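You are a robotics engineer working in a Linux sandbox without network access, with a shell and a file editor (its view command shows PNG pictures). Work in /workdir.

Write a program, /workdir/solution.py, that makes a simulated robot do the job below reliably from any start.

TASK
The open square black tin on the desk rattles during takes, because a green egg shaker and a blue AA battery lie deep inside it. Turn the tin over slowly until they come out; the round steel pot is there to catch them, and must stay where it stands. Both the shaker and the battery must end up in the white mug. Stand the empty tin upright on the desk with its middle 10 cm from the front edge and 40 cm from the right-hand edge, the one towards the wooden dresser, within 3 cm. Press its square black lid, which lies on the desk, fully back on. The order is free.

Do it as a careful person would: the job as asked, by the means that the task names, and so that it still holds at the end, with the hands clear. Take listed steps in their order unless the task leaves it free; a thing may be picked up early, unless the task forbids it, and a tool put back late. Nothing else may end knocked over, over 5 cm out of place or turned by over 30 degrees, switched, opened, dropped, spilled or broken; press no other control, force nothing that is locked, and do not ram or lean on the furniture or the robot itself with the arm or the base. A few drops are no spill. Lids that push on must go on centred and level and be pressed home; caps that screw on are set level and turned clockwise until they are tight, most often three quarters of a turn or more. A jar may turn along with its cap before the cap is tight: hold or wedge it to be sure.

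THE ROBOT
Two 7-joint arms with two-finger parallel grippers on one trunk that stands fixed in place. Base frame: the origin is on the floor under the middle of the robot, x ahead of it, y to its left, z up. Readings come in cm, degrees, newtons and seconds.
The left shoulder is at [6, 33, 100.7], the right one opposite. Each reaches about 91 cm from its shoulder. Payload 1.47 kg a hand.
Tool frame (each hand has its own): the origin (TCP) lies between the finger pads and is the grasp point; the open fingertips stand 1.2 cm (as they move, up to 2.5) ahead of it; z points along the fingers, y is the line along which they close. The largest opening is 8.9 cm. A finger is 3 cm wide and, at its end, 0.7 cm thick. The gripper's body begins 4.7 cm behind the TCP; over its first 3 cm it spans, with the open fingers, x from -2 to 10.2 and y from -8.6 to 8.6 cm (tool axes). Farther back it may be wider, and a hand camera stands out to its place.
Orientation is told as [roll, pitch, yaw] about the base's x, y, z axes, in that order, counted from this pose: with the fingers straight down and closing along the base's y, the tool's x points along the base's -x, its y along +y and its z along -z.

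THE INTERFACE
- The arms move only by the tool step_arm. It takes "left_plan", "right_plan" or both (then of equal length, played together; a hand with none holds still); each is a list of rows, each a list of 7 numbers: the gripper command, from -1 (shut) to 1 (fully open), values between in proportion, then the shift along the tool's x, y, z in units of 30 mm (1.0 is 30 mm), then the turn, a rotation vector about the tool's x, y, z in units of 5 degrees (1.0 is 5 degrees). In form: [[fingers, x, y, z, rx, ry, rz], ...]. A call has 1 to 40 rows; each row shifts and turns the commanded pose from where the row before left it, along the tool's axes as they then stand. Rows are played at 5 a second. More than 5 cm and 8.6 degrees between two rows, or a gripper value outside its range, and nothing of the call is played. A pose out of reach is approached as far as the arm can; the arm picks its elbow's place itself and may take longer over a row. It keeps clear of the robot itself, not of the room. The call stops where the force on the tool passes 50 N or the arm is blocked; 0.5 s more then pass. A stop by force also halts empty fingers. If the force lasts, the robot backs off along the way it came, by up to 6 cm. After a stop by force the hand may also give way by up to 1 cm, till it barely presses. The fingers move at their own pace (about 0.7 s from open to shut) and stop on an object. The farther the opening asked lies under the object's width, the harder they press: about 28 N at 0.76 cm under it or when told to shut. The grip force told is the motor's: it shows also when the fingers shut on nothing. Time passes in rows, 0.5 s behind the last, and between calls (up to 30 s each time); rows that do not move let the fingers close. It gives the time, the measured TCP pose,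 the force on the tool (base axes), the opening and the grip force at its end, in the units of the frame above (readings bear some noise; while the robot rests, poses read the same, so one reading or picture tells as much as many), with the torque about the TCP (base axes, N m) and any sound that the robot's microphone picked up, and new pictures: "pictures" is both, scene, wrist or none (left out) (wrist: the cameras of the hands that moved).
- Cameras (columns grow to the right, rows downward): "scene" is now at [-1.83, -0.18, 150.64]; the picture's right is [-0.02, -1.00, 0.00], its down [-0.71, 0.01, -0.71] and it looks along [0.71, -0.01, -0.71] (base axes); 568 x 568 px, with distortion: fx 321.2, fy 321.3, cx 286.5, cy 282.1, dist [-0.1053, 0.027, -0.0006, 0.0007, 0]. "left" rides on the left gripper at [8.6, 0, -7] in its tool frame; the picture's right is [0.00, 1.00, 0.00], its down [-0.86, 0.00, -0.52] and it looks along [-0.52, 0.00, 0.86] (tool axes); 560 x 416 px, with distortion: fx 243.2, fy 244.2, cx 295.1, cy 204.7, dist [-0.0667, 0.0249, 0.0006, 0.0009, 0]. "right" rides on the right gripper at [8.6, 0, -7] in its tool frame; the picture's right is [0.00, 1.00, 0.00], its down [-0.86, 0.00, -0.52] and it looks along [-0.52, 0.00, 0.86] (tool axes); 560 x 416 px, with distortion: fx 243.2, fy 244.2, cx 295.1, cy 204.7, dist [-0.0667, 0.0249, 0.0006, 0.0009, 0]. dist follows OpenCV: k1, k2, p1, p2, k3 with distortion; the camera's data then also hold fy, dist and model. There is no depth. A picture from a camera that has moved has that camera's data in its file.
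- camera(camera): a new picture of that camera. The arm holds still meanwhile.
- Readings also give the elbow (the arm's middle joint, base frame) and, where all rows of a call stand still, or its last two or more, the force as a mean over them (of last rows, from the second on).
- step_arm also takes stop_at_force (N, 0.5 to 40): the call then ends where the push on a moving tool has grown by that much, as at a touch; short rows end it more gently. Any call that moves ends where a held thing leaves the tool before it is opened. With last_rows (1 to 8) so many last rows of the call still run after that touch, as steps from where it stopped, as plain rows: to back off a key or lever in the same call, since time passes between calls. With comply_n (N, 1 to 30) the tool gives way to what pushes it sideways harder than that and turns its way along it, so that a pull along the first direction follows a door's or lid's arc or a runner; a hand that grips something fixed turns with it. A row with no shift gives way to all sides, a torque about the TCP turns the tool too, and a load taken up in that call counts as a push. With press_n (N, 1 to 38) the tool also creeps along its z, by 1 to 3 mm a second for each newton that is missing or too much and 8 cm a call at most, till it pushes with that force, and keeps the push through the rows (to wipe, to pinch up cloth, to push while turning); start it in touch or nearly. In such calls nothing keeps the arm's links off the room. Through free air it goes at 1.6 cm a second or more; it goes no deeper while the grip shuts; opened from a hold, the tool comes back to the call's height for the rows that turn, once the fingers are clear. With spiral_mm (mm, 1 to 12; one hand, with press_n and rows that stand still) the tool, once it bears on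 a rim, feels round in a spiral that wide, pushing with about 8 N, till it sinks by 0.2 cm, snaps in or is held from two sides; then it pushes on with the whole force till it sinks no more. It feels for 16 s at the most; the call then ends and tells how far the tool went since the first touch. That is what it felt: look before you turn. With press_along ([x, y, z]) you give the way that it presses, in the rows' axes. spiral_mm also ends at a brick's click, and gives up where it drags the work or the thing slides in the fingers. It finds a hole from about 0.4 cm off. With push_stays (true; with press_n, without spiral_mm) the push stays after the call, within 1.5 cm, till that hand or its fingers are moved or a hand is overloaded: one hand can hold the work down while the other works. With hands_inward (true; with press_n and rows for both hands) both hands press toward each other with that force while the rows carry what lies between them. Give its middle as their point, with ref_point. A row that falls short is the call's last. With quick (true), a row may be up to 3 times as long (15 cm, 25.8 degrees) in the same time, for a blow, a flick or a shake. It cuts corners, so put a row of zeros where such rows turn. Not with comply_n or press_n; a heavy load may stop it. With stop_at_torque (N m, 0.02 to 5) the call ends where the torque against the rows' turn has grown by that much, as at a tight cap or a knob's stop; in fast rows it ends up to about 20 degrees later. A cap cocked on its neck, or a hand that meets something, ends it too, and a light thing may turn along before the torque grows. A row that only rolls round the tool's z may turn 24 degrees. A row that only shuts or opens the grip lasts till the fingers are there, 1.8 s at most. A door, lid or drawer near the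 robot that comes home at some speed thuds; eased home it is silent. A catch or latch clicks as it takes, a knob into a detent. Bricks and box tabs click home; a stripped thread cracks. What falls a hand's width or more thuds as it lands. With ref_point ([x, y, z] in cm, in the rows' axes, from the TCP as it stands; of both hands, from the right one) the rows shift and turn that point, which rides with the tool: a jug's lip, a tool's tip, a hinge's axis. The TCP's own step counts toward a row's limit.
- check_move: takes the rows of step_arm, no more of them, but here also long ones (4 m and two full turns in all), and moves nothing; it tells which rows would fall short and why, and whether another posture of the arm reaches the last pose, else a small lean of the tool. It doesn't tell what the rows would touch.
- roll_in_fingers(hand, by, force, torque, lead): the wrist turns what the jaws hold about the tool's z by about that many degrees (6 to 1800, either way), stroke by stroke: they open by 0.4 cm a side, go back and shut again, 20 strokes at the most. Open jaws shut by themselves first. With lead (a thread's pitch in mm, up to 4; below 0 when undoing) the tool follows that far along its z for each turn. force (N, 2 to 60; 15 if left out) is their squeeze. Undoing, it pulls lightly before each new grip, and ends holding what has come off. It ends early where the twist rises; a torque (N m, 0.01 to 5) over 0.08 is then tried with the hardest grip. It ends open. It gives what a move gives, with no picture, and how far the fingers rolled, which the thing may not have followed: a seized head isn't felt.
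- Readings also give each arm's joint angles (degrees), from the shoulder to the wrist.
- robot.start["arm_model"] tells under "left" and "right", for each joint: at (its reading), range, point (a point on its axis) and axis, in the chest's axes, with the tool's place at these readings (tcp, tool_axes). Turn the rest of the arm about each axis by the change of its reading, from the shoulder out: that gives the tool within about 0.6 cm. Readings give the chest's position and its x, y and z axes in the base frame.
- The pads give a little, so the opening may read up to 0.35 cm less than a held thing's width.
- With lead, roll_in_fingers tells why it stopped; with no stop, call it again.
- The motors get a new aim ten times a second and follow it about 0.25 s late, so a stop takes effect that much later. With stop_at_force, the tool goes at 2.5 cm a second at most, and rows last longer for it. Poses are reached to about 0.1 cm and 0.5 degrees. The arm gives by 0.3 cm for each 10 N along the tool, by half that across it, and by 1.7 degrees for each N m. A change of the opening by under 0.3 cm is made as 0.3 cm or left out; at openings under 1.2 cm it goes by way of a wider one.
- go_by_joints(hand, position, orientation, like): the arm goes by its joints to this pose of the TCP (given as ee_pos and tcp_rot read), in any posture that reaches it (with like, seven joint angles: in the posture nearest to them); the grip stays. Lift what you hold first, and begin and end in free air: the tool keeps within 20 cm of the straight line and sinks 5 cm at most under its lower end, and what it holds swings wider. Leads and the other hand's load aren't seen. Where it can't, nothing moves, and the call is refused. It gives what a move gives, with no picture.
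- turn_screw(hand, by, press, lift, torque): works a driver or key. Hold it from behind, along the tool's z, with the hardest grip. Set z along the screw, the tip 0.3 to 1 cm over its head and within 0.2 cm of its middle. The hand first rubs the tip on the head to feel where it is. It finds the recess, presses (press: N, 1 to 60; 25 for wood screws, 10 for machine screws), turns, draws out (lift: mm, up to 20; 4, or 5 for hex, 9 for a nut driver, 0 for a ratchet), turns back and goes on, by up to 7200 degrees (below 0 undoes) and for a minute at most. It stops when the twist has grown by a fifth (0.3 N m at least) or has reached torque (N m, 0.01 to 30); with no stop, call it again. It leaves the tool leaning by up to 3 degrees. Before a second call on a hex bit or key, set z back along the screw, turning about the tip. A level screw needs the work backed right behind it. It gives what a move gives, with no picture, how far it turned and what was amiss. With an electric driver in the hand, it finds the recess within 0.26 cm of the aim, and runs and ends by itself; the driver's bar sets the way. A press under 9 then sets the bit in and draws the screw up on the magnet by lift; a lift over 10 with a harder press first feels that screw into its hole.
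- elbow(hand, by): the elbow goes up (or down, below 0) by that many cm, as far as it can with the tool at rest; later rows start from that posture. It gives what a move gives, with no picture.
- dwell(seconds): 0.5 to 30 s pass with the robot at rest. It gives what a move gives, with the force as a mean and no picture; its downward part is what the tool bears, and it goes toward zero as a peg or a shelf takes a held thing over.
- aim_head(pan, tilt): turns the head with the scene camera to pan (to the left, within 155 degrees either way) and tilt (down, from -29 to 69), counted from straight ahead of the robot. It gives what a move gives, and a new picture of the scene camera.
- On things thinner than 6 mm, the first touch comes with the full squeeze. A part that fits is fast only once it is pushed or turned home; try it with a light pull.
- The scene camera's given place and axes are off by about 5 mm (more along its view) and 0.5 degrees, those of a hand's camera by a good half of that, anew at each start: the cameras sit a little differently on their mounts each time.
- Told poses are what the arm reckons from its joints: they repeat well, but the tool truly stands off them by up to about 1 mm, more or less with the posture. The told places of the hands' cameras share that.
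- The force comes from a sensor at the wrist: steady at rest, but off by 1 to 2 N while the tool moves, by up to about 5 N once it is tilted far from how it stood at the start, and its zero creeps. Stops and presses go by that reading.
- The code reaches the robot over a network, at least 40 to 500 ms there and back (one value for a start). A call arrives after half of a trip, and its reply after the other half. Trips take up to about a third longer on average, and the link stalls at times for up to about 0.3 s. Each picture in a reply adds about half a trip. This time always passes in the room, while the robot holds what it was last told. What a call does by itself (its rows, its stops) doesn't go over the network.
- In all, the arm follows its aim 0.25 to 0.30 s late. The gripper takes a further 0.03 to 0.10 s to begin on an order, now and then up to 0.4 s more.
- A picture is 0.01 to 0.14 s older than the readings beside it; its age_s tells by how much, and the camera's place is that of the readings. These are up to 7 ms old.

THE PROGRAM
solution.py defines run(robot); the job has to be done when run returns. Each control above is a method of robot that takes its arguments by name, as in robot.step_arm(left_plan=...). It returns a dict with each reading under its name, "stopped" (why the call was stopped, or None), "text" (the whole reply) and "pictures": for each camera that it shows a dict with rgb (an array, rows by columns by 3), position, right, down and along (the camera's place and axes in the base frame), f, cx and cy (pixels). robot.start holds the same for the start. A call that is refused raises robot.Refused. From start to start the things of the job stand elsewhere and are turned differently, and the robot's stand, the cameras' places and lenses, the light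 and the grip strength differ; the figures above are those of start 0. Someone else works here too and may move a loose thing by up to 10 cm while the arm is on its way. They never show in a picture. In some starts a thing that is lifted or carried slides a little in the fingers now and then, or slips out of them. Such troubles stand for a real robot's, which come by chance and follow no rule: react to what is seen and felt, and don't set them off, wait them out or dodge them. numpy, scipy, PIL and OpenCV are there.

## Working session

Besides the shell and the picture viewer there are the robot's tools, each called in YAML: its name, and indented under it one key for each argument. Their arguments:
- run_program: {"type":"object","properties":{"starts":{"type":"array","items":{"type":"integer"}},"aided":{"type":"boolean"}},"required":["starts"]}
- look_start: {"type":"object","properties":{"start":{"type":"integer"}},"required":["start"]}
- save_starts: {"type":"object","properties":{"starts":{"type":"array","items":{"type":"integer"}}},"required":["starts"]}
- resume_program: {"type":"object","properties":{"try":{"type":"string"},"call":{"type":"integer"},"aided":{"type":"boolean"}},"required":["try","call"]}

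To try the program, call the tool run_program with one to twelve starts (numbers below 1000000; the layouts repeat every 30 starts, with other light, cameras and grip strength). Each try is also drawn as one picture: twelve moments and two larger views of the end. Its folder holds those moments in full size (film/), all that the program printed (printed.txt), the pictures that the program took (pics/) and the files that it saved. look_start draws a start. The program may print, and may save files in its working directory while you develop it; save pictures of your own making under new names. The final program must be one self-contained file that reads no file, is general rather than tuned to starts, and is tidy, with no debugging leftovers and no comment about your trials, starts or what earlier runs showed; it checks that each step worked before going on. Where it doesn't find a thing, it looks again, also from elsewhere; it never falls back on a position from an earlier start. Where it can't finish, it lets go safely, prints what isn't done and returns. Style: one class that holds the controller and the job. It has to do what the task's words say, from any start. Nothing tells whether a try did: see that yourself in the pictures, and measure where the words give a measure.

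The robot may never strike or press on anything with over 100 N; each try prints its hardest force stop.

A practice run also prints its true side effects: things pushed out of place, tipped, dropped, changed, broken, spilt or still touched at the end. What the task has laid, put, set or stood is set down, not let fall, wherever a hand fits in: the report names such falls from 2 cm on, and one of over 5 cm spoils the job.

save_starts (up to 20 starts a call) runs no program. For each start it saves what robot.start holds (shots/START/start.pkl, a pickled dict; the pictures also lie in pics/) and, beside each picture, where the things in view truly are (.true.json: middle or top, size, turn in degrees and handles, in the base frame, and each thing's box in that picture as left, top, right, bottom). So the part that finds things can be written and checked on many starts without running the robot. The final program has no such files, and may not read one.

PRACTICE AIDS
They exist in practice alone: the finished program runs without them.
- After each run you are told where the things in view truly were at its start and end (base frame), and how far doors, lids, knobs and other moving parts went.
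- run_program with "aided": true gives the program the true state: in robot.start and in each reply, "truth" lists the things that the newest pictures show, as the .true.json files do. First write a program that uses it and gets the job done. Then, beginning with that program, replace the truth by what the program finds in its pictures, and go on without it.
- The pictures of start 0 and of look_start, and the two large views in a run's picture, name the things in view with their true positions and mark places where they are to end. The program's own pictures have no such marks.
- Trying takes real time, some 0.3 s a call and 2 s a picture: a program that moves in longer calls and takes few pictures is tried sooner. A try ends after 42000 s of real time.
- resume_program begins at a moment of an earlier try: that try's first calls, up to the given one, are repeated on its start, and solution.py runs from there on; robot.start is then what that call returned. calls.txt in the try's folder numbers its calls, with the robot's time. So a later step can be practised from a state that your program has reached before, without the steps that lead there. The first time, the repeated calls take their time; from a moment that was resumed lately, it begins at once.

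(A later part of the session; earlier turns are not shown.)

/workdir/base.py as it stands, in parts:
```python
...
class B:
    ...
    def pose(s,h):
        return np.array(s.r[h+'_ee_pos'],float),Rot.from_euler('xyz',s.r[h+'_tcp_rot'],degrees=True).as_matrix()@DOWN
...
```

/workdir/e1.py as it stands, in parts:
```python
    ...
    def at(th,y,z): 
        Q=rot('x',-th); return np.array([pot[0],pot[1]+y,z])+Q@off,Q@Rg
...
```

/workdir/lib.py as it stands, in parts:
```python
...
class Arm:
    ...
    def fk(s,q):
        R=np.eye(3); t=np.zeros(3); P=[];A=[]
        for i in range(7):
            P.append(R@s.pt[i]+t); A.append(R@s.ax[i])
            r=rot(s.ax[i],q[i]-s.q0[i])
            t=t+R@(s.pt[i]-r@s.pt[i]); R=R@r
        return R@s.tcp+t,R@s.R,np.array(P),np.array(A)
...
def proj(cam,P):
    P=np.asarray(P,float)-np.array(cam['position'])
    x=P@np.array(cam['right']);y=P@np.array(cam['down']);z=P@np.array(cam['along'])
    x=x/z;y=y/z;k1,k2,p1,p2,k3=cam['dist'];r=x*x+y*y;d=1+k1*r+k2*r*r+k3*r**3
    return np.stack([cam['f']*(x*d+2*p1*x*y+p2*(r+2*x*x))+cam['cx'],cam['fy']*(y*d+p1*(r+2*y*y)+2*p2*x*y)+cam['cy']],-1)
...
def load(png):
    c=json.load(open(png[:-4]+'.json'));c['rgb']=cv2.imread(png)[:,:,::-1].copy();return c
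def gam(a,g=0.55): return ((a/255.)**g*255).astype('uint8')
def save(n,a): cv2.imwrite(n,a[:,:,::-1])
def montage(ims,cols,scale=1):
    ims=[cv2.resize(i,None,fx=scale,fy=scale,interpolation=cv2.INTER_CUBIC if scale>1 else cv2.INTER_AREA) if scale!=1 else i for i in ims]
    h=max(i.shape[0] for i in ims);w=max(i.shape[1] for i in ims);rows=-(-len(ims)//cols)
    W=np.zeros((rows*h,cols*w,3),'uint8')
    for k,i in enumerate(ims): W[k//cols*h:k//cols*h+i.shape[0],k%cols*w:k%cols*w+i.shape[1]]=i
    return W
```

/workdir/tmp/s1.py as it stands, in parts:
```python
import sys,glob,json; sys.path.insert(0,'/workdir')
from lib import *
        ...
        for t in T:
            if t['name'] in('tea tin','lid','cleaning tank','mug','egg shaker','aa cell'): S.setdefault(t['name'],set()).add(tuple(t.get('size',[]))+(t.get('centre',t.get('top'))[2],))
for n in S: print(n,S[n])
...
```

```bash
cd /workdir && cat > vis.py <<'E'
import numpy as np, cv2
from scipy.optimize import minimize
from scipy.ndimage import map_coordinates
DESK=76.
def project(view,P):
    d=np.asarray(P,float)-view['position']
    z=np.maximum(d@view['along'],1e-3); x=d@view['right']/z; y=d@view['down']/z
    k1,k2,p1,p2,k3=view['dist']; r=np.minimum(x*x+y*y,4.); s=1+r*(k1+r*(k2+r*k3))
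    return np.stack([view['f']*(x*s+2*p1*x*y+p2*(r+2*x*x))+view['cx'],view['fy']*(y*s+p1*(r+2*y*y)+2*p2*x*y)+view['cy']],-1)
def flatten(view,z,centre,half,res):
    """rows run along x, columns along y"""
    half=np.broadcast_to(half,2)
    xs,ys=[c+res*np.arange(-round(h/res),round(h/res)+1) for c,h in zip(centre,half)]
    X,Y=np.meshgrid(xs,ys,indexing='ij')
    uv=project(view,np.stack([X,Y,np.full_like(X,z)],-1)).astype(np.float32)
    h,w=view['rgb'].shape[:2]
    seen=(uv[...,0]>2)&(uv[...,0]<w-3)&(uv[...,1]>2)&(uv[...,1]<h-3)
    img=cv2.remap(view['rgb'].astype(np.float32),uv[...,0],uv[...,1],cv2.INTER_CUBIC,borderMode=cv2.BORDER_REPLICATE)
    return np.maximum(img,0),seen,xs,ys
def edges(img,seen,sigma,spread,k=3.):
    g=cv2.GaussianBlur(np.sqrt(img+8),(0,0),sigma)
    a,b=np.gradient(g,axis=(0,1))
    F=np.stack([(a*a-b*b).sum(-1),(2*a*b).sum(-1),(a*a+b*b).sum(-1)],-1)
    floor=k*np.median(F[...,2][seen])+1e-6 if seen.any() else 1.
    F=F[...,:2]/(F[...,2:]+floor)*seen[...,None]
    return cv2.GaussianBlur(F.astype(np.float32),(0,0),spread)
def outline(a,b,r,n=96):
    """rounded rectangle with half sides a, b and corner radius r: points, normal angles"""
    t=np.linspace(0,2*np.pi,721)[:-1]+1e-4
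    P=np.stack([np.sign(np.cos(t))*(a-r)+r*np.cos(t),np.sign(np.sin(t))*(b-r)+r*np.sin(t)],-1)
    P=np.r_[P,P[:1]]; t=np.r_[t,t[0]+2*np.pi]
    s=np.r_[0,np.cumsum(np.linalg.norm(np.diff(P,axis=0),axis=1))]; u=(np.arange(n)+.5)/n*s[-1]
    return np.stack([np.interp(u,s,P[:,0]),np.interp(u,s,P[:,1])],-1),np.interp(u,s,t)
def turn2(P,deg):
    c,s=np.cos(np.radians(deg)),np.sin(np.radians(deg)); return P@np.array([[c,s],[-s,c]])
def match(F,shape,yaws,res):
    P,t=shape; h=int(np.linalg.norm(P,axis=1).max()/res)+2; out=[]
    for yaw in yaws:
        K=np.zeros((2*h+1,2*h+1,2),np.float32); ij=np.rint(turn2(P,yaw)/res).astype(int)+h; a=2*(t+np.radians(yaw))
        np.add.at(K,(ij[:,0],ij[:,1]),np.stack([np.cos(a),np.sin(a)],-1)/len(t))
        out.append(sum(cv2.filter2D(np.ascontiguousarray(F[...,c]),-1,np.ascontiguousarray(K[...,c]),borderType=cv2.BORDER_CONSTANT) for c in(0,1)))
    return np.array(out)
def fit(F,xs,ys,shape,pose):
    P,t=shape; res=xs[1]-xs[0]; ij=((turn2(P,pose[2])+pose[:2]-[xs[0],ys[0]])/res).T; a=2*(t+np.radians(pose[2]))
    return map_coordinates(F[...,0],ij,order=1)*np.cos(a)+map_coordinates(F[...,1],ij,order=1)*np.sin(a)
E
cat > tmp/t1.py <<'E'
import sys,time; sys.path.insert(0,'/workdir')
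from lib import *; from vis import *
np.set_printoptions(precision=2,suppress=True,linewidth=200)
M={'tin':('tea tin',87.3,outline(3.6,3.6,1.4),90),'pot':('cleaning tank',83.6,outline(6.03,6.03,6.03),0),'mug':('mug',85.5,outline(3.7,3.7,3.7),0),'lid':('lid',77.8,outline(3.6,3.6,1.4),90)}
def tp(d,k):
    t=d['truth'][M[k][0]]; c=np.array(t['centre'][:2])
    if k=='mug':
        h=np.array(t['handles'][0][:2])-c; c=c-1.9*h/np.linalg.norm(h)
    return c,t['yaw']
for s in (1,2,4,19):
  D=pickle.load(open(f'runs/010_start{s}/data.pkl','rb'))
  for d in D[:2]:
    v={k:np.array(x) if isinstance(x,list) else x for k,x in d['cam'].items()}
    for k in M:
        if M[k][0] not in d['truth']: continue
        n,z,shape,per=M[k]; t0=time.time()
        img,seen,xs,ys=flatten(v,z,(68,5),(22,50),0.2)
        F=edges(img,seen,0.8,0.8); yaws=np.arange(0,per,5) if per else [0]
        S=match(F,shape,yaws,0.2); B=S.max(0); out=[]
        c,yaw=tp(d,k)
        for _ in range(3):
            i,j=np.unravel_index(B.argmax(),B.shape); out.append([B[i,j],xs[i]-c[0],ys[j]-c[1],yaws[S[:,i,j].argmax()]]); B[max(0,i-8):i+9,max(0,j-8):j+9]=0
        print(s,d['name'],k,*np.array(out),round(time.time()-t0,2))
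E
python tmp/t1.py
```

```text
1 left tin [ 0.53  0.   -0.8   0.  ] [ 0.5 -6.2 37.8  0. ] [ 0.38 10.2  42.4  20.  ] 0.19
1 left pot [ 0.64 -0.3   0.1   0.  ] [ 0.31 -3.9  17.1   0.  ] [ 0.29 -1.7  17.3   0.  ] 0.02
1 left mug [0.75 0.28 0.29 0.  ] [  0.38   5.28 -15.31   0.  ] [  0.33 -15.72 -21.11   0.  ] 0.03
1 right tin [0.59 0.2  0.   0.  ] [ 0.47 -2.6  21.6  35.  ] [ 0.45 -1.6   0.    0.  ] 0.16
1 right pot [0.62 0.1  0.1  0.  ] [  0.41   5.3  -31.3    0.  ] [ 0.3  4.7 11.3  0. ] 0.03
1 right mug [0.57 0.68 0.69 0.  ] [  0.41  -1.12 -47.71   0.  ] [  0.41   4.68 -14.71   0.  ] 0.02
1 right lid [ 0.66 -2.   12.2   0.  ] [0.6 0.  0.2 0. ] [ 0.5 -4.4 12.2  0. ] 0.16
2 left tin [ 0.45  0.2  -1.2   0.  ] [ 0.45 -6.4  41.6  75.  ] [ 0.43 -9.8  40.6  15.  ] 0.17
2 left pot [ 0.68 -0.3  -0.4   0.  ] [0.33 9.7  7.2  0.  ] [ 0.32 -3.3  18.4   0.  ] 0.02
2 left mug [ 0.81  0.01 -0.22  0.  ] [ 0.35 -0.79 -8.02  0.  ] [ 0.35  6.21 -4.02  0.  ] 0.02
2 right tin [ 0.7 -0.6 -0.4  0. ] [ 0.38 11.4  34.6  20.  ] [ 0.37  4.4  13.6   0.  ] 0.16
2 right pot [ 0.74 -0.7  -0.8   0.  ] [ 0.35 19.1  19.2   0.  ] [  0.29   1.5  -12.4    0.  ] 0.02
2 right mug [ 0.49  0.01 -0.62  0.  ] [  0.44  -0.39 -50.42   0.  ] [  0.43   6.01 -42.62   0.  ] 0.02
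2 right lid [ 0.6 -1.4 -0.4 85. ] [ 0.59 -2.8  11.4   0.  ] [ 0.47  5.   18.8   0.  ] 0.16
4 left tin [ 0.61  0.2  -0.6   0.  ] [ 0.5 -7.6 48.6 50. ] [  0.42 -10.2   44.8   70.  ] 0.17
4 left pot [ 0.76 -0.1   0.    0.  ] [ 0.38 20.1  25.    0.  ] [ 0.33 -2.1  28.6   0.  ] 0.02
4 left mug [0.78 0.07 0.32 0.  ] [  0.38   8.67 -50.08   0.  ] [  0.34   9.27 -52.08   0.  ] 0.02
4 right tin [ 0.67 -0.2   0.2   0.  ] [  0.37 -18.4  -10.4    0.  ] [ 0.37 11.8  33.2  20.  ] 0.17
4 right pot [ 0.78 -0.1  -0.4   0.  ] [  0.31  18.3  -16.4    0.  ] [ 0.28 20.5  21.4   0.  ] 0.02
4 right mug [  0.51   8.07 -48.88   0.  ] [  0.39   1.87 -60.68   0.  ] [  0.34   2.47 -29.88   0.  ] 0.02
4 right lid [0.6 0.  0.  0. ] [ 0.52 -1.8  12.4  10.  ] [ 0.46 -1.8   0.2   0.  ] 0.16
19 left tin [ 0.51 -5.8  36.    0.  ] [ 0.49  0.4  -0.6   0.  ] [ 0.41  5.4  62.6  20.  ] 0.17
19 left pot [0.74 0.1  0.1  0.  ] [ 0.4  0.5 23.1  0. ] [ 0.32 22.5  35.9   0.  ] 0.02
19 left mug [0.79 0.14 0.64 0.  ] [ 0.36 -2.66  0.64  0.  ] [  0.32  20.14 -29.16   0.  ] 0.02
19 right tin [0.69 0.4  0.   0.  ] [  0.37  16.   -14.4    0.  ] [ 0.37 -7.8  26.4   0.  ] 0.16
19 right pot [0.77 0.3  0.3  0.  ] [ 0.31 23.9  26.5   0.  ] [ 0.27  0.9  -1.5   0.  ] 0.02
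19 right mug [  0.5   -2.66 -23.96   0.  ] [  0.46   7.34 -35.56   0.  ] [  0.39   1.94 -45.36   0.  ] 0.02
19 right lid [0.52 0.2  0.   0.  ] [ 0.48  7.   11.8   0.  ] [ 0.48 23.4  15.    0.  ] 0.17
```

```bash
cd /workdir && cat > tmp/t2.py <<'E'
import sys,time; sys.path.insert(0,'/workdir')
from lib import *; from vis import *
ims=[]
for s in (4,19):
  D={d['tag']:d for d in pickle.load(open(f'runs/010_start{s}/data.pkl','rb'))}
  for tag,n,z,sh in (('tin0','tea tin',87.3,outline(3.6,3.6,1.4)),('tin90','tea tin',87.3,outline(3.6,3.6,1.4)),('lid270','lid',77.8,outline(3.8,3.8,1.5)),('lid270near','lid',77.8,outline(3.8,3.8,1.5)),('lid180','lid',77.8,outline(3.8,3.8,1.5))):
    d=D[tag]; v={k:np.array(x) if isinstance(x,list) else x for k,x in d['cam'].items()}
    t=d['truth'][n]; c=np.array(t['centre'][:2])
    img,seen,xs,ys=flatten(v,z,c,5.7,0.03); im=gam(np.clip(img,0,255),0.55).copy()
    for p in turn2(sh[0],t['yaw'])[::2]: cv2.circle(im,(int(round(p[1]/.03+190)),int(round(p[0]/.03+190))),1,(255,0,0),-1)
    ims.append(im)
save('tmp/a.png',montage(ims,5))
E
python tmp/t2.py
```

```text
(no output)
```

View /workdir/tmp/a.png

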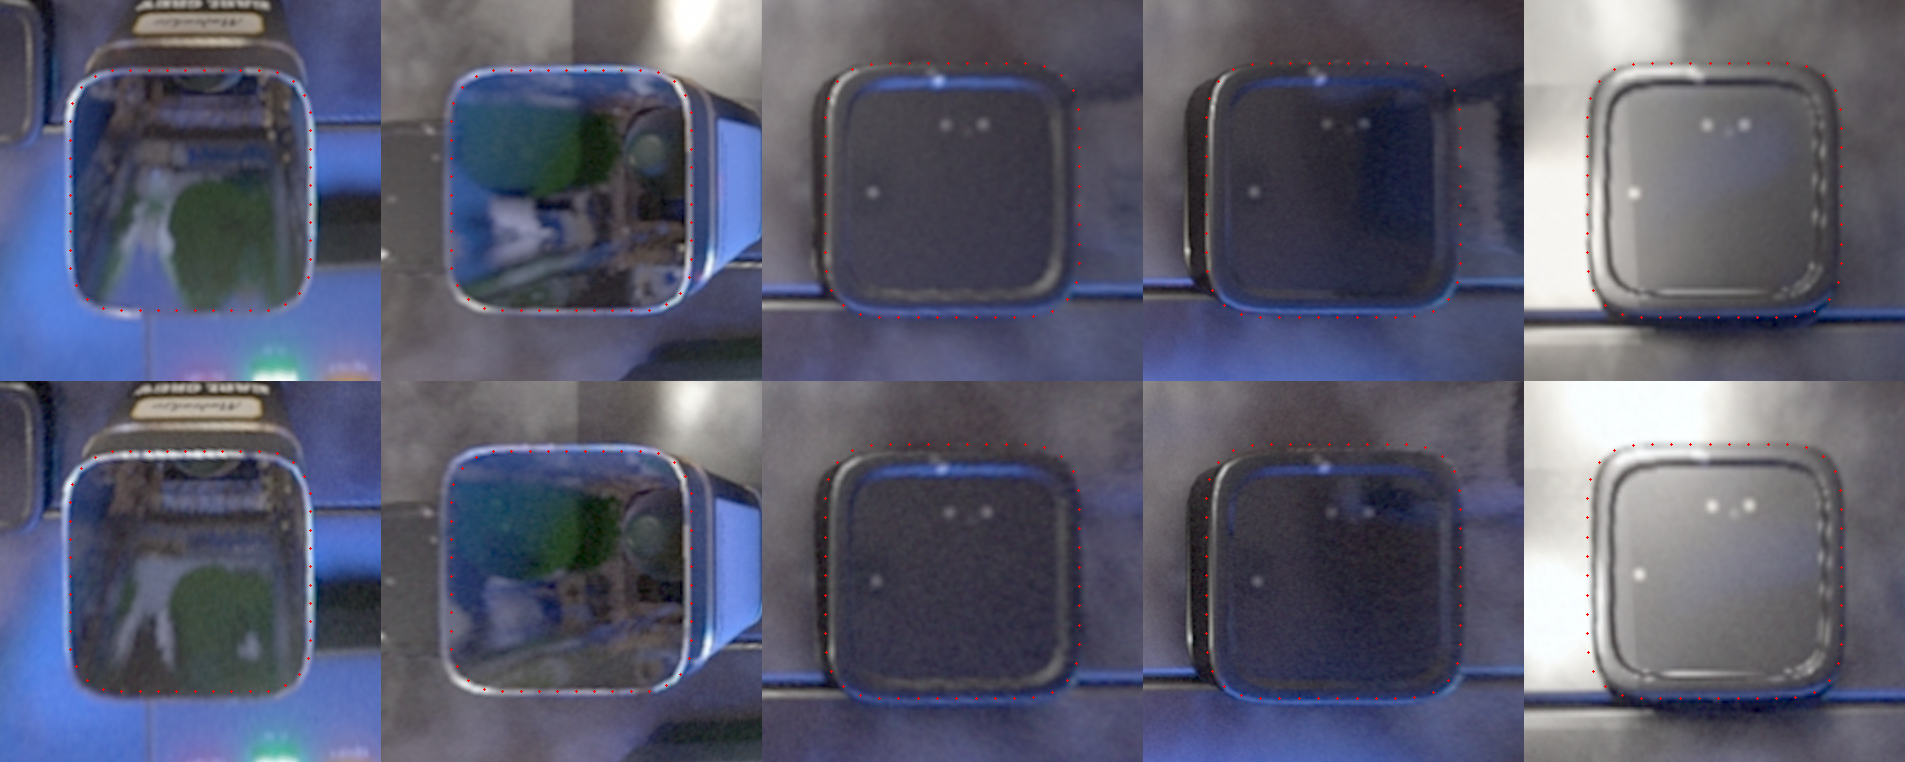

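```bash
cd /workdir && cat > tmp/t3.py <<'E'
import sys,time; sys.path.insert(0,'/workdir')
from lib import *; from vis import *
np.set_printoptions(precision=2,suppress=True,linewidth=220)
def cat(*s): return np.concatenate([a[0] for a in s]),np.concatenate([a[1] for a in s])
def sq(h,r0,h0): return outline(h,h,max(.3,min(h,r0+h-h0)))
M={'tin':('tea tin',87.3,sq(3.62,1.45,3.62),1.45,3.62,('tin0','tin90','tin180','front','lidfar')),
'lid':('lid',77.8,cat(sq(3.7,1.5,3.7),sq(3.2,1.5,3.7)),1.5,3.7,('lid270','lid270near','lid180','lidfar','tin0','tin180')),
'pot':('cleaning tank',83.6,outline(6.03,6.03,6.03),6.03,6.03,('pot0','pot90','pot180','potover')),
'mug':('mug',85.5,outline(3.7,3.7,3.7),3.7,3.7,('mug180','survey'))}
for k,(n,z,shape,r0,h0,tags) in M.items():
  prof=[]; hs=h0+np.arange(-.9,.5,.07)
  for s in (1,2,4,19):
    D={}
    for d in pickle.load(open(f'runs/010_start{s}/data.pkl','rb')): D.setdefault(d['tag'],d)
    o=[]
    for tag in tags:
      if tag not in D: continue
      d=D[tag]; v={k:np.array(x) if isinstance(x,list) else x for k,x in d['cam'].items()}
      t=d['truth'][n]; c=np.array(t['centre'][:2])
      if k=='mug':
        h=np.array(t['handles'][0][:2])-c; c=c-1.9*h/np.linalg.norm(h)
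      img,seen,xs,ys=flatten(v,z,c,h0+2.5,0.06)
      p=np.r_[c,t['yaw']]
      for sp in (4,1.5):
        F=edges(img,seen,1.0,sp)
        r=minimize(lambda p:-fit(F,xs,ys,shape,p).mean(),p,method='Nelder-Mead',options=dict(initial_simplex=p+np.r_[np.zeros((1,3)),np.diag([.2,.2,2])],xatol=.005,fatol=1e-4)); p=r.x
      o.append(np.r_[-r.fun,p[:2]-c,p[2]-t['yaw'] if k in('tin','lid') else 0])
      F=edges(img,seen,0.8,.5)
      prof.append([fit(F,xs,ys,sq(h,r0,h0),p).mean() for h in hs])
    print(k,s,*o)
  print(np.array([hs,np.mean(prof,0)]))
E
python tmp/t3.py
```

```text
tin 1 [ 0.8   0.06  0.08 -0.07] [ 0.82  0.08 -0.14  0.  ] [ 0.81 -0.26 -0.   -0.12] [ 0.77 -0.08 -0.05 -0.43] [ 0.78 -0.26 -0.08  0.5 ]
tin 2 [ 0.76 -0.53 -0.26  1.53] [ 0.82 -0.27  0.32 -0.69] [ 0.8   0.28  0.22 -0.58] [0.47 1.03 0.4  0.19] [ 0.79  0.32  0.19 -1.08]
tin 4 [ 0.73  0.04  0.02 -0.06] [ 0.75 -0.06 -0.1  -0.7 ] [ 0.75 -0.12 -0.03  0.71] [ 0.7   0.26 -0.08  2.3 ] [ 0.74 -0.11  0.05  0.89]
tin 19 [ 0.82  0.18 -0.05  0.66] [ 0.73 -0.07 -0.18 -0.92] [ 0.75 -0.14  0.12  0.01] [0.72 0.21 0.08 0.77] [ 0.35 -0.14 -1.32 -2.26]
[[2.72 2.79 2.86 2.93 3.   3.07 3.14 3.21 3.28 3.35 3.42 3.49 3.56 3.63 3.7  3.77 3.84 3.91 3.98 4.05]
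 [0.06 0.07 0.07 0.06 0.04 0.03 0.02 0.03 0.07 0.2  0.44 0.68 0.76 0.76 0.76 0.68 0.45 0.24 0.14 0.1 ]]
lid 1 [ 0.64  0.1   0.01 -1.28] [0.53 0.03 0.11 0.23] [ 0.67  0.02 -0.14  0.73] [ 0.72 -0.25 -0.19  0.75] [ 0.58 -0.2   0.27 -0.61] [ 0.61 -0.26 -0.14  0.01]
lid 2 [ 0.58  0.44 -0.68 -0.41] [ 0.52  0.25 -0.58  0.01] [ 0.67  0.38  0.38 -1.89] [ 0.68  0.32  0.16 -0.  ] [ 0.54 -0.97 -0.07 -0.82] [ 0.63  0.36  0.25 -1.52]
lid 4 [ 0.65  0.18 -0.26 -0.53] [ 0.5   0.08 -0.14  0.02] [ 0.65 -0.05  0.09 -1.03] [ 0.66  0.08 -0.09  0.84] [ 0.58 -0.2   0.1  -0.56] [ 0.57  0.07 -0.04 -1.41]
lid 19 [ 0.58  0.38 -0.14 -0.47] [0.48 0.21 0.09 3.13] [0.6  0.14 0.26 0.  ] [ 0.08 -0.4   0.05  4.12] [ 0.52 -0.03  0.06 -0.37] [ 0.52  0.16  0.02 -1.68]
[[2.8  2.87 2.94 3.01 3.08 3.15 3.22 3.29 3.36 3.43 3.5  3.57 3.64 3.71 3.78 3.85 3.92 3.99 4.06 4.13]
 [0.16 0.21 0.27 0.35 0.44 0.53 0.56 0.57 0.55 0.53 0.55 0.6  0.66 0.65 0.56 0.45 0.36 0.3  0.24 0.18]]
pot 1 [ 0.59 -0.12  0.11  0.  ] [ 0.63 -0.3  -0.23  0.  ] [ 0.51  0.47 -0.52  0.  ] [ 0.48  0.17 -0.35  0.  ]
pot 2 [ 0.78 -0.09 -0.12  0.  ] [ 0.79  0.19 -0.09  0.  ] [0.76 0.16 0.15 0.  ] [0.56 0.25 0.12 0.  ]
pot 4 [ 0.78 -0.02  0.12  0.  ] [ 0.88 -0.09  0.03  0.  ] [ 0.76 -0.03 -0.08  0.  ] [ 0.62  0.08 -0.08  0.  ]
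pot 19 [0.61 0.11 0.33 0.  ] [ 0.62 -0.29  0.09  0.  ] [ 0.55 -0.07 -0.41  0.  ] [ 0.54 -0.03 -0.3   0.  ]
[[5.13 5.2  5.27 5.34 5.41 5.48 5.55 5.62 5.69 5.76 5.83 5.9  5.97 6.04 6.11 6.18 6.25 6.32 6.39 6.46]
 [0.05 0.05 0.06 0.05 0.05 0.05 0.05 0.06 0.08 0.11 0.2  0.38 0.58 0.71 0.74 0.7  0.73 0.75 0.73 0.61]]
mug 1 [ 0.56  0.14 -0.46  0.  ] [0.77 0.08 0.23 0.  ]
mug 2 [ 0.66 -0.05  0.03  0.  ] [ 0.8  -0.01 -0.18  0.  ]
mug 4 [ 0.66 -0.03 -0.22  0.  ] [0.78 0.16 0.36 0.  ]
mug 19 [ 0.55 -0.13 -0.27  0.  ] [0.83 0.09 0.48 0.  ]
[[2.8  2.87 2.94 3.01 3.08 3.15 3.22 3.29 3.36 3.43 3.5  3.57 3.64 3.71 3.78 3.85 3.92 3.99 4.06 4.13]
 [0.01 0.02 0.02 0.03 0.03 0.03 0.05 0.08 0.13 0.2  0.3  0.47 0.65 0.75 0.76 0.69 0.69 0.76 0.81 0.79]]
```

```bash
cd /workdir && cat > tmp/s2.py <<'E'
import sys,glob,json; sys.path.insert(0,'/workdir')
from lib import *
np.set_printoptions(precision=1,suppress=True,linewidth=200)
d=pickle.load(open('shots/0/start.pkl','rb'))
m=d['arm_model']['left']; A=Arm(m); print(A.rng.tolist()); print(Arm(d['arm_model']['right']).rng.tolist())
p,R,P,Ax=A.fk(np.array([0,0,0,0,0,0,0.])); print(P,p)
p,R,P,Ax=A.fk(A.q0); print((P-p)@R)
for k in range(30):
    T={}
    for f in glob.glob(f'shots/{k}/pics/*.true.json'):
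        J=json.load(open(f))
        if isinstance(J,dict): J=J.get('things',J)
        for t in J: T[t['name']]=t
    d=pickle.load(open(f'shots/{k}/start.pkl','rb'))
    c=lambda n: np.array(T[n]['centre'][:2])
    print(k,c('tea tin'),c('cleaning tank'),c('mug'),'L-pot %.1f R-pot %.1f'%(np.hypot(*(c('cleaning tank')-[6,33])),np.hypot(*(c('cleaning tank')-[6,-33]))),np.array(d['left_ee_pos']),np.array(d['right_ee_pos']))
E
python tmp/s2.py
```

```text
[[-175.0, 175.0], [-116.0, 118.0], [-175.0, 175.0], [-3.0, 181.0], [-175.0, 175.0], [-95.0, 178.0], [-175.0, 175.0]]
[[-175.0, 175.0], [-116.0, 118.0], [-175.0, 175.0], [-3.0, 181.0], [-175.0, 175.0], [-95.0, 178.0], [-175.0, 175.0]]
[[  6.   33.  100.7]
 [  6.   33.  100.7]
 [  6.   33.  130. ]
 [ 11.3  33.  130. ]
 [  3.5  33.  164.2]
 [  3.5  33.  164.2]
 [ -4.1  33.  173.9]] [ -4.1  33.  188.9]
[[ 32.2  24.3  19.2]
 [ 32.2  24.3  19.2]
 [ 35.9  27.   -9.7]
 [ 31.8  23.9 -10.6]
 [  6.1   4.6 -24.7]
 [  6.1   4.6 -24.7]
 [  0.    0.  -15. ]]
0 [ 67. -12.] [64.5  6.4] [61.2 34.9] L-pot 64.3 R-pot 70.5 [ 38.2   8.7 119.9] [ 33.1 -21.  114.5]
1 [ 72. -12.] [72.1 10.7] [67.3 27.8] L-pot 69.8 R-pot 79.2 [ 38.    9.2 111.3] [ 38.8 -25.2 112. ]
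2 [ 67. -17.] [64.1  4.2] [60.8 23.2] L-pot 64.8 R-pot 69.0 [ 37.9   9.8 114.8] [ 32.7 -21.6 121.5]
3 [ 72. -12.] [66.8  8.7] [66.7 25.6] L-pot 65.5 R-pot 73.7 [ 36.1  15.2 117.9] [ 35.7 -16.2 119.6]
4 [67. -7.] [63.7 12.2] [61.2 40.7] L-pot 61.3 R-pot 73.3 [ 35.8  15.9 120.6] [ 37.5 -11.4 110.8]
5 [67. -7.] [64.  11.2] [61.7 34.2] L-pot 62.0 R-pot 72.9 [ 35.1  17.4 112.6] [ 44.4 -22.8 110.8]
6 [ 72. -12.] [69.2  4. ] [66.5 18.7] L-pot 69.5 R-pot 73.2 [ 37.2  12.4 111.6] [ 35.3 -16.9 120.8]
7 [72. -7.] [69.1 13. ] [66.2 29.7] L-pot 66.2 R-pot 78.1 [ 36.7  13.8 120.7] [ 34.8 -18.  120.8]
8 [ 62. -12.] [57.6 10.2] [59.  25.2] L-pot 56.4 R-pot 67.3 [ 36.5  14.3 111.3] [ 35.3 -16.9 115.9]
9 [ 67. -12.] [62. 11.] [61.1 25.2] L-pot 60.2 R-pot 71.2 [ 36.5  14.3 116.2] [ 33.7 -20.1 121.6]
10 [72. -7.] [67.7 11.6] [69.  30.2] L-pot 65.3 R-pot 76.1 [ 41.5  20.4 113.5] [ 34.4 -18.8 115. ]
11 [ 67. -12.] [63.  13.3] [61.9 41. ] L-pot 60.3 R-pot 73.4 [ 36.4  14.4 111.6] [ 36.2 -14.8 115. ]
12 [72. -7.] [65.9 11.9] [65.9 34.4] L-pot 63.5 R-pot 74.9 [ 36.   15.2 111.4] [ 34.6 -18.5 121.2]
13 [ 67. -12.] [63.6  8.4] [61.  36.9] L-pot 62.6 R-pot 70.9 [ 36.2  14.9 119.6] [ 36.1 -15.  111.6]
14 [72. -7.] [70.8 11.4] [66.4 37.7] L-pot 68.3 R-pot 78.6 [ 34.6  18.3 114.7] [ 36.7 -13.5 116.6]
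15 [67. -7.] [63.6 14.7] [59.7 40.4] L-pot 60.4 R-pot 74.8 [ 35.3  16.9 120.9] [ 35.9 -15.6 115.8]
16 [ 67. -17.] [63.9  1.2] [61.9 36.6] L-pot 66.1 R-pot 67.2 [ 38.5   6.9 114.9] [ 34.5 -18.5 116.4]
17 [ 67. -17.] [62.   2.6] [60.4 20.5] L-pot 63.7 R-pot 66.4 [ 31.8   4.2 116.3] [ 33.6 -20.  116.1]
18 [ 72. -12.] [69.5  7.7] [69.  25.2] L-pot 68.4 R-pot 75.4 [ 36.8  13.5 116.6] [ 34.4 -18.7 113. ]
19 [ 62. -12.] [55.9  2.7] [56.2 25.4] L-pot 58.4 R-pot 61.4 [ 36.9  13.1 117.9] [ 34.5 -18.6 121.6]
20 [ 67. -12.] [66.9 11.4] [64.  25.2] L-pot 64.6 R-pot 75.4 [ 37.2  12.2 119. ] [ 34.7 -18.3 119.2]
21 [ 67. -12.] [64.  11.3] [61.5 30.2] L-pot 61.9 R-pot 73.0 [ 37.8  10.1 114.4] [ 36.  -15.6 120.3]
22 [ 62. -12.] [56.5  7.8] [56.  35.7] L-pot 56.4 R-pot 64.9 [ 36.3  14.8 120.4] [ 35.7 -16.1 116.3]
23 [72. -7.] [67.6 13.6] [67.3 29.7] L-pot 64.6 R-pot 77.2 [ 37.1  12.4 112.3] [ 35.  -17.6 120.9]
24 [ 67. -17.] [62.1  3. ] [62.7 23.5] L-pot 63.6 R-pot 66.7 [ 37.   12.8 114.6] [ 34.4 -18.6 113.9]
25 [67. -7.] [61.1 14.1] [60.8 28.3] L-pot 58.3 R-pot 72.5 [ 37.4  11.9 113.2] [ 36.7 -13.8 114.4]
26 [ 62. -12.] [57.4  6.9] [56.2 25.4] L-pot 57.6 R-pot 65.1 [ 38.2   8.4 119.7] [ 34.2 -19.1 111.1]
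27 [ 67. -12.] [62.6  8.3] [60.4 33.8] L-pot 61.8 R-pot 70.1 [ 38.    9.7 118.8] [ 34.9 -17.6 113.5]
28 [67. -7.] [62.1 12. ] [60.9 33.2] L-pot 59.9 R-pot 71.9 [ 37.   12.9 120.2] [ 36.8 -13.5 119.8]
29 [ 62. -12.] [57.2  6.1] [56.3 38.5] L-pot 57.8 R-pot 64.4 [ 36.6  14.1 114.1] [ 33.  -21.1 113.8]
```

```bash
cd /workdir && cat > tmp/t4.py <<'E'
import sys,time; sys.path.insert(0,'/workdir')
from lib import *; from vis import *
ims=[]
for s in (2,4):
  D={d['tag']:d for d in pickle.load(open(f'runs/010_start{s}/data.pkl','rb'))}
  r1=[];r2=[];r3=[]
  for tag in ('pot0','pot90','pot180','potover'):
    d=D[tag]; v={k:np.array(x) if isinstance(x,list) else x for k,x in d['cam'].items()}
    c=np.array(d['truth']['cleaning tank']['centre'][:2]); e=np.array(d['truth']['egg shaker']['centre'])
    img,seen,xs,ys=flatten(v,78.3,c,7,0.06); im=gam(np.clip(img,0,255),0.7).copy()
    cv2.circle(im,tuple(int(x) for x in ((e[:2]-c)/.06+117)[::-1]),2,(255,0,0),-1); cv2.circle(im,(117,117),98,(255,255,0),1)
    b=cv2.GaussianBlur(img,(0,0),1.5); R,G,B=np.moveaxis(b,-1,0)
    g=(G-np.maximum(R,(R+B)/2))/(G+10)
    r1.append(im); r2.append(cv2.applyColorMap(np.clip(g*500+50,0,255).astype('uint8'),cv2.COLORMAP_JET)[...,::-1])
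    i,j=((e[:2]-c)/.06+117).astype(int); print(s,tag,b[i-20:i+21:20,j-20:j+21:20].reshape(-1,3).astype(int).tolist())
  ims+=r1+r2
print(D['potover']['truth']['egg shaker'])
save('tmp/a.png',montage(ims,8))
E
python tmp/t4.py
```

```text
2 pot0 [[8, 13, 19], [13, 21, 23], [14, 22, 26], [31, 63, 48], [30, 61, 47], [26, 50, 41], [32, 78, 120], [31, 76, 108], [28, 63, 68]]
2 pot90 [[19, 37, 32], [40, 69, 53], [30, 57, 45], [21, 47, 49], [28, 75, 105], [34, 76, 70], [12, 25, 31], [24, 57, 63], [26, 68, 74]]
2 pot180 [[40, 87, 112], [41, 86, 80], [37, 76, 63], [21, 58, 76], [37, 84, 125], [28, 65, 71], [14, 28, 35], [23, 49, 61], [26, 53, 66]]
2 potover [[81, 109, 95], [32, 65, 49], [27, 53, 43], [40, 92, 157], [32, 78, 77], [34, 74, 65], [16, 46, 51], [34, 82, 131], [18, 54, 66]]
4 pot0 [[24, 47, 35], [36, 75, 51], [32, 63, 45], [40, 88, 64], [62, 107, 82], [56, 92, 72], [43, 83, 78], [52, 112, 160], [44, 96, 124]]
4 pot90 [[26, 57, 39], [58, 95, 72], [107, 134, 116], [34, 73, 59], [41, 86, 77], [45, 92, 87], [16, 41, 46], [24, 60, 69], [23, 61, 80]]
4 pot180 [[42, 94, 73], [72, 116, 100], [35, 72, 65], [37, 82, 75], [43, 92, 123], [28, 63, 78], [22, 49, 56], [19, 45, 56], [16, 32, 41]]
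4 potover [[36, 77, 57], [51, 94, 69], [32, 63, 49], [40, 89, 74], [46, 96, 88], [32, 70, 66], [26, 61, 66], [29, 70, 82], [22, 53, 62]]
{'name': 'egg shaker', 'centre': [63.0, 14.4, 78.3], 'size': [4.3, 4.3, 5.4], 'yaw': 23.0, 'tilt': 115, 'foot_top_z': [74.5, 82.2]}
```

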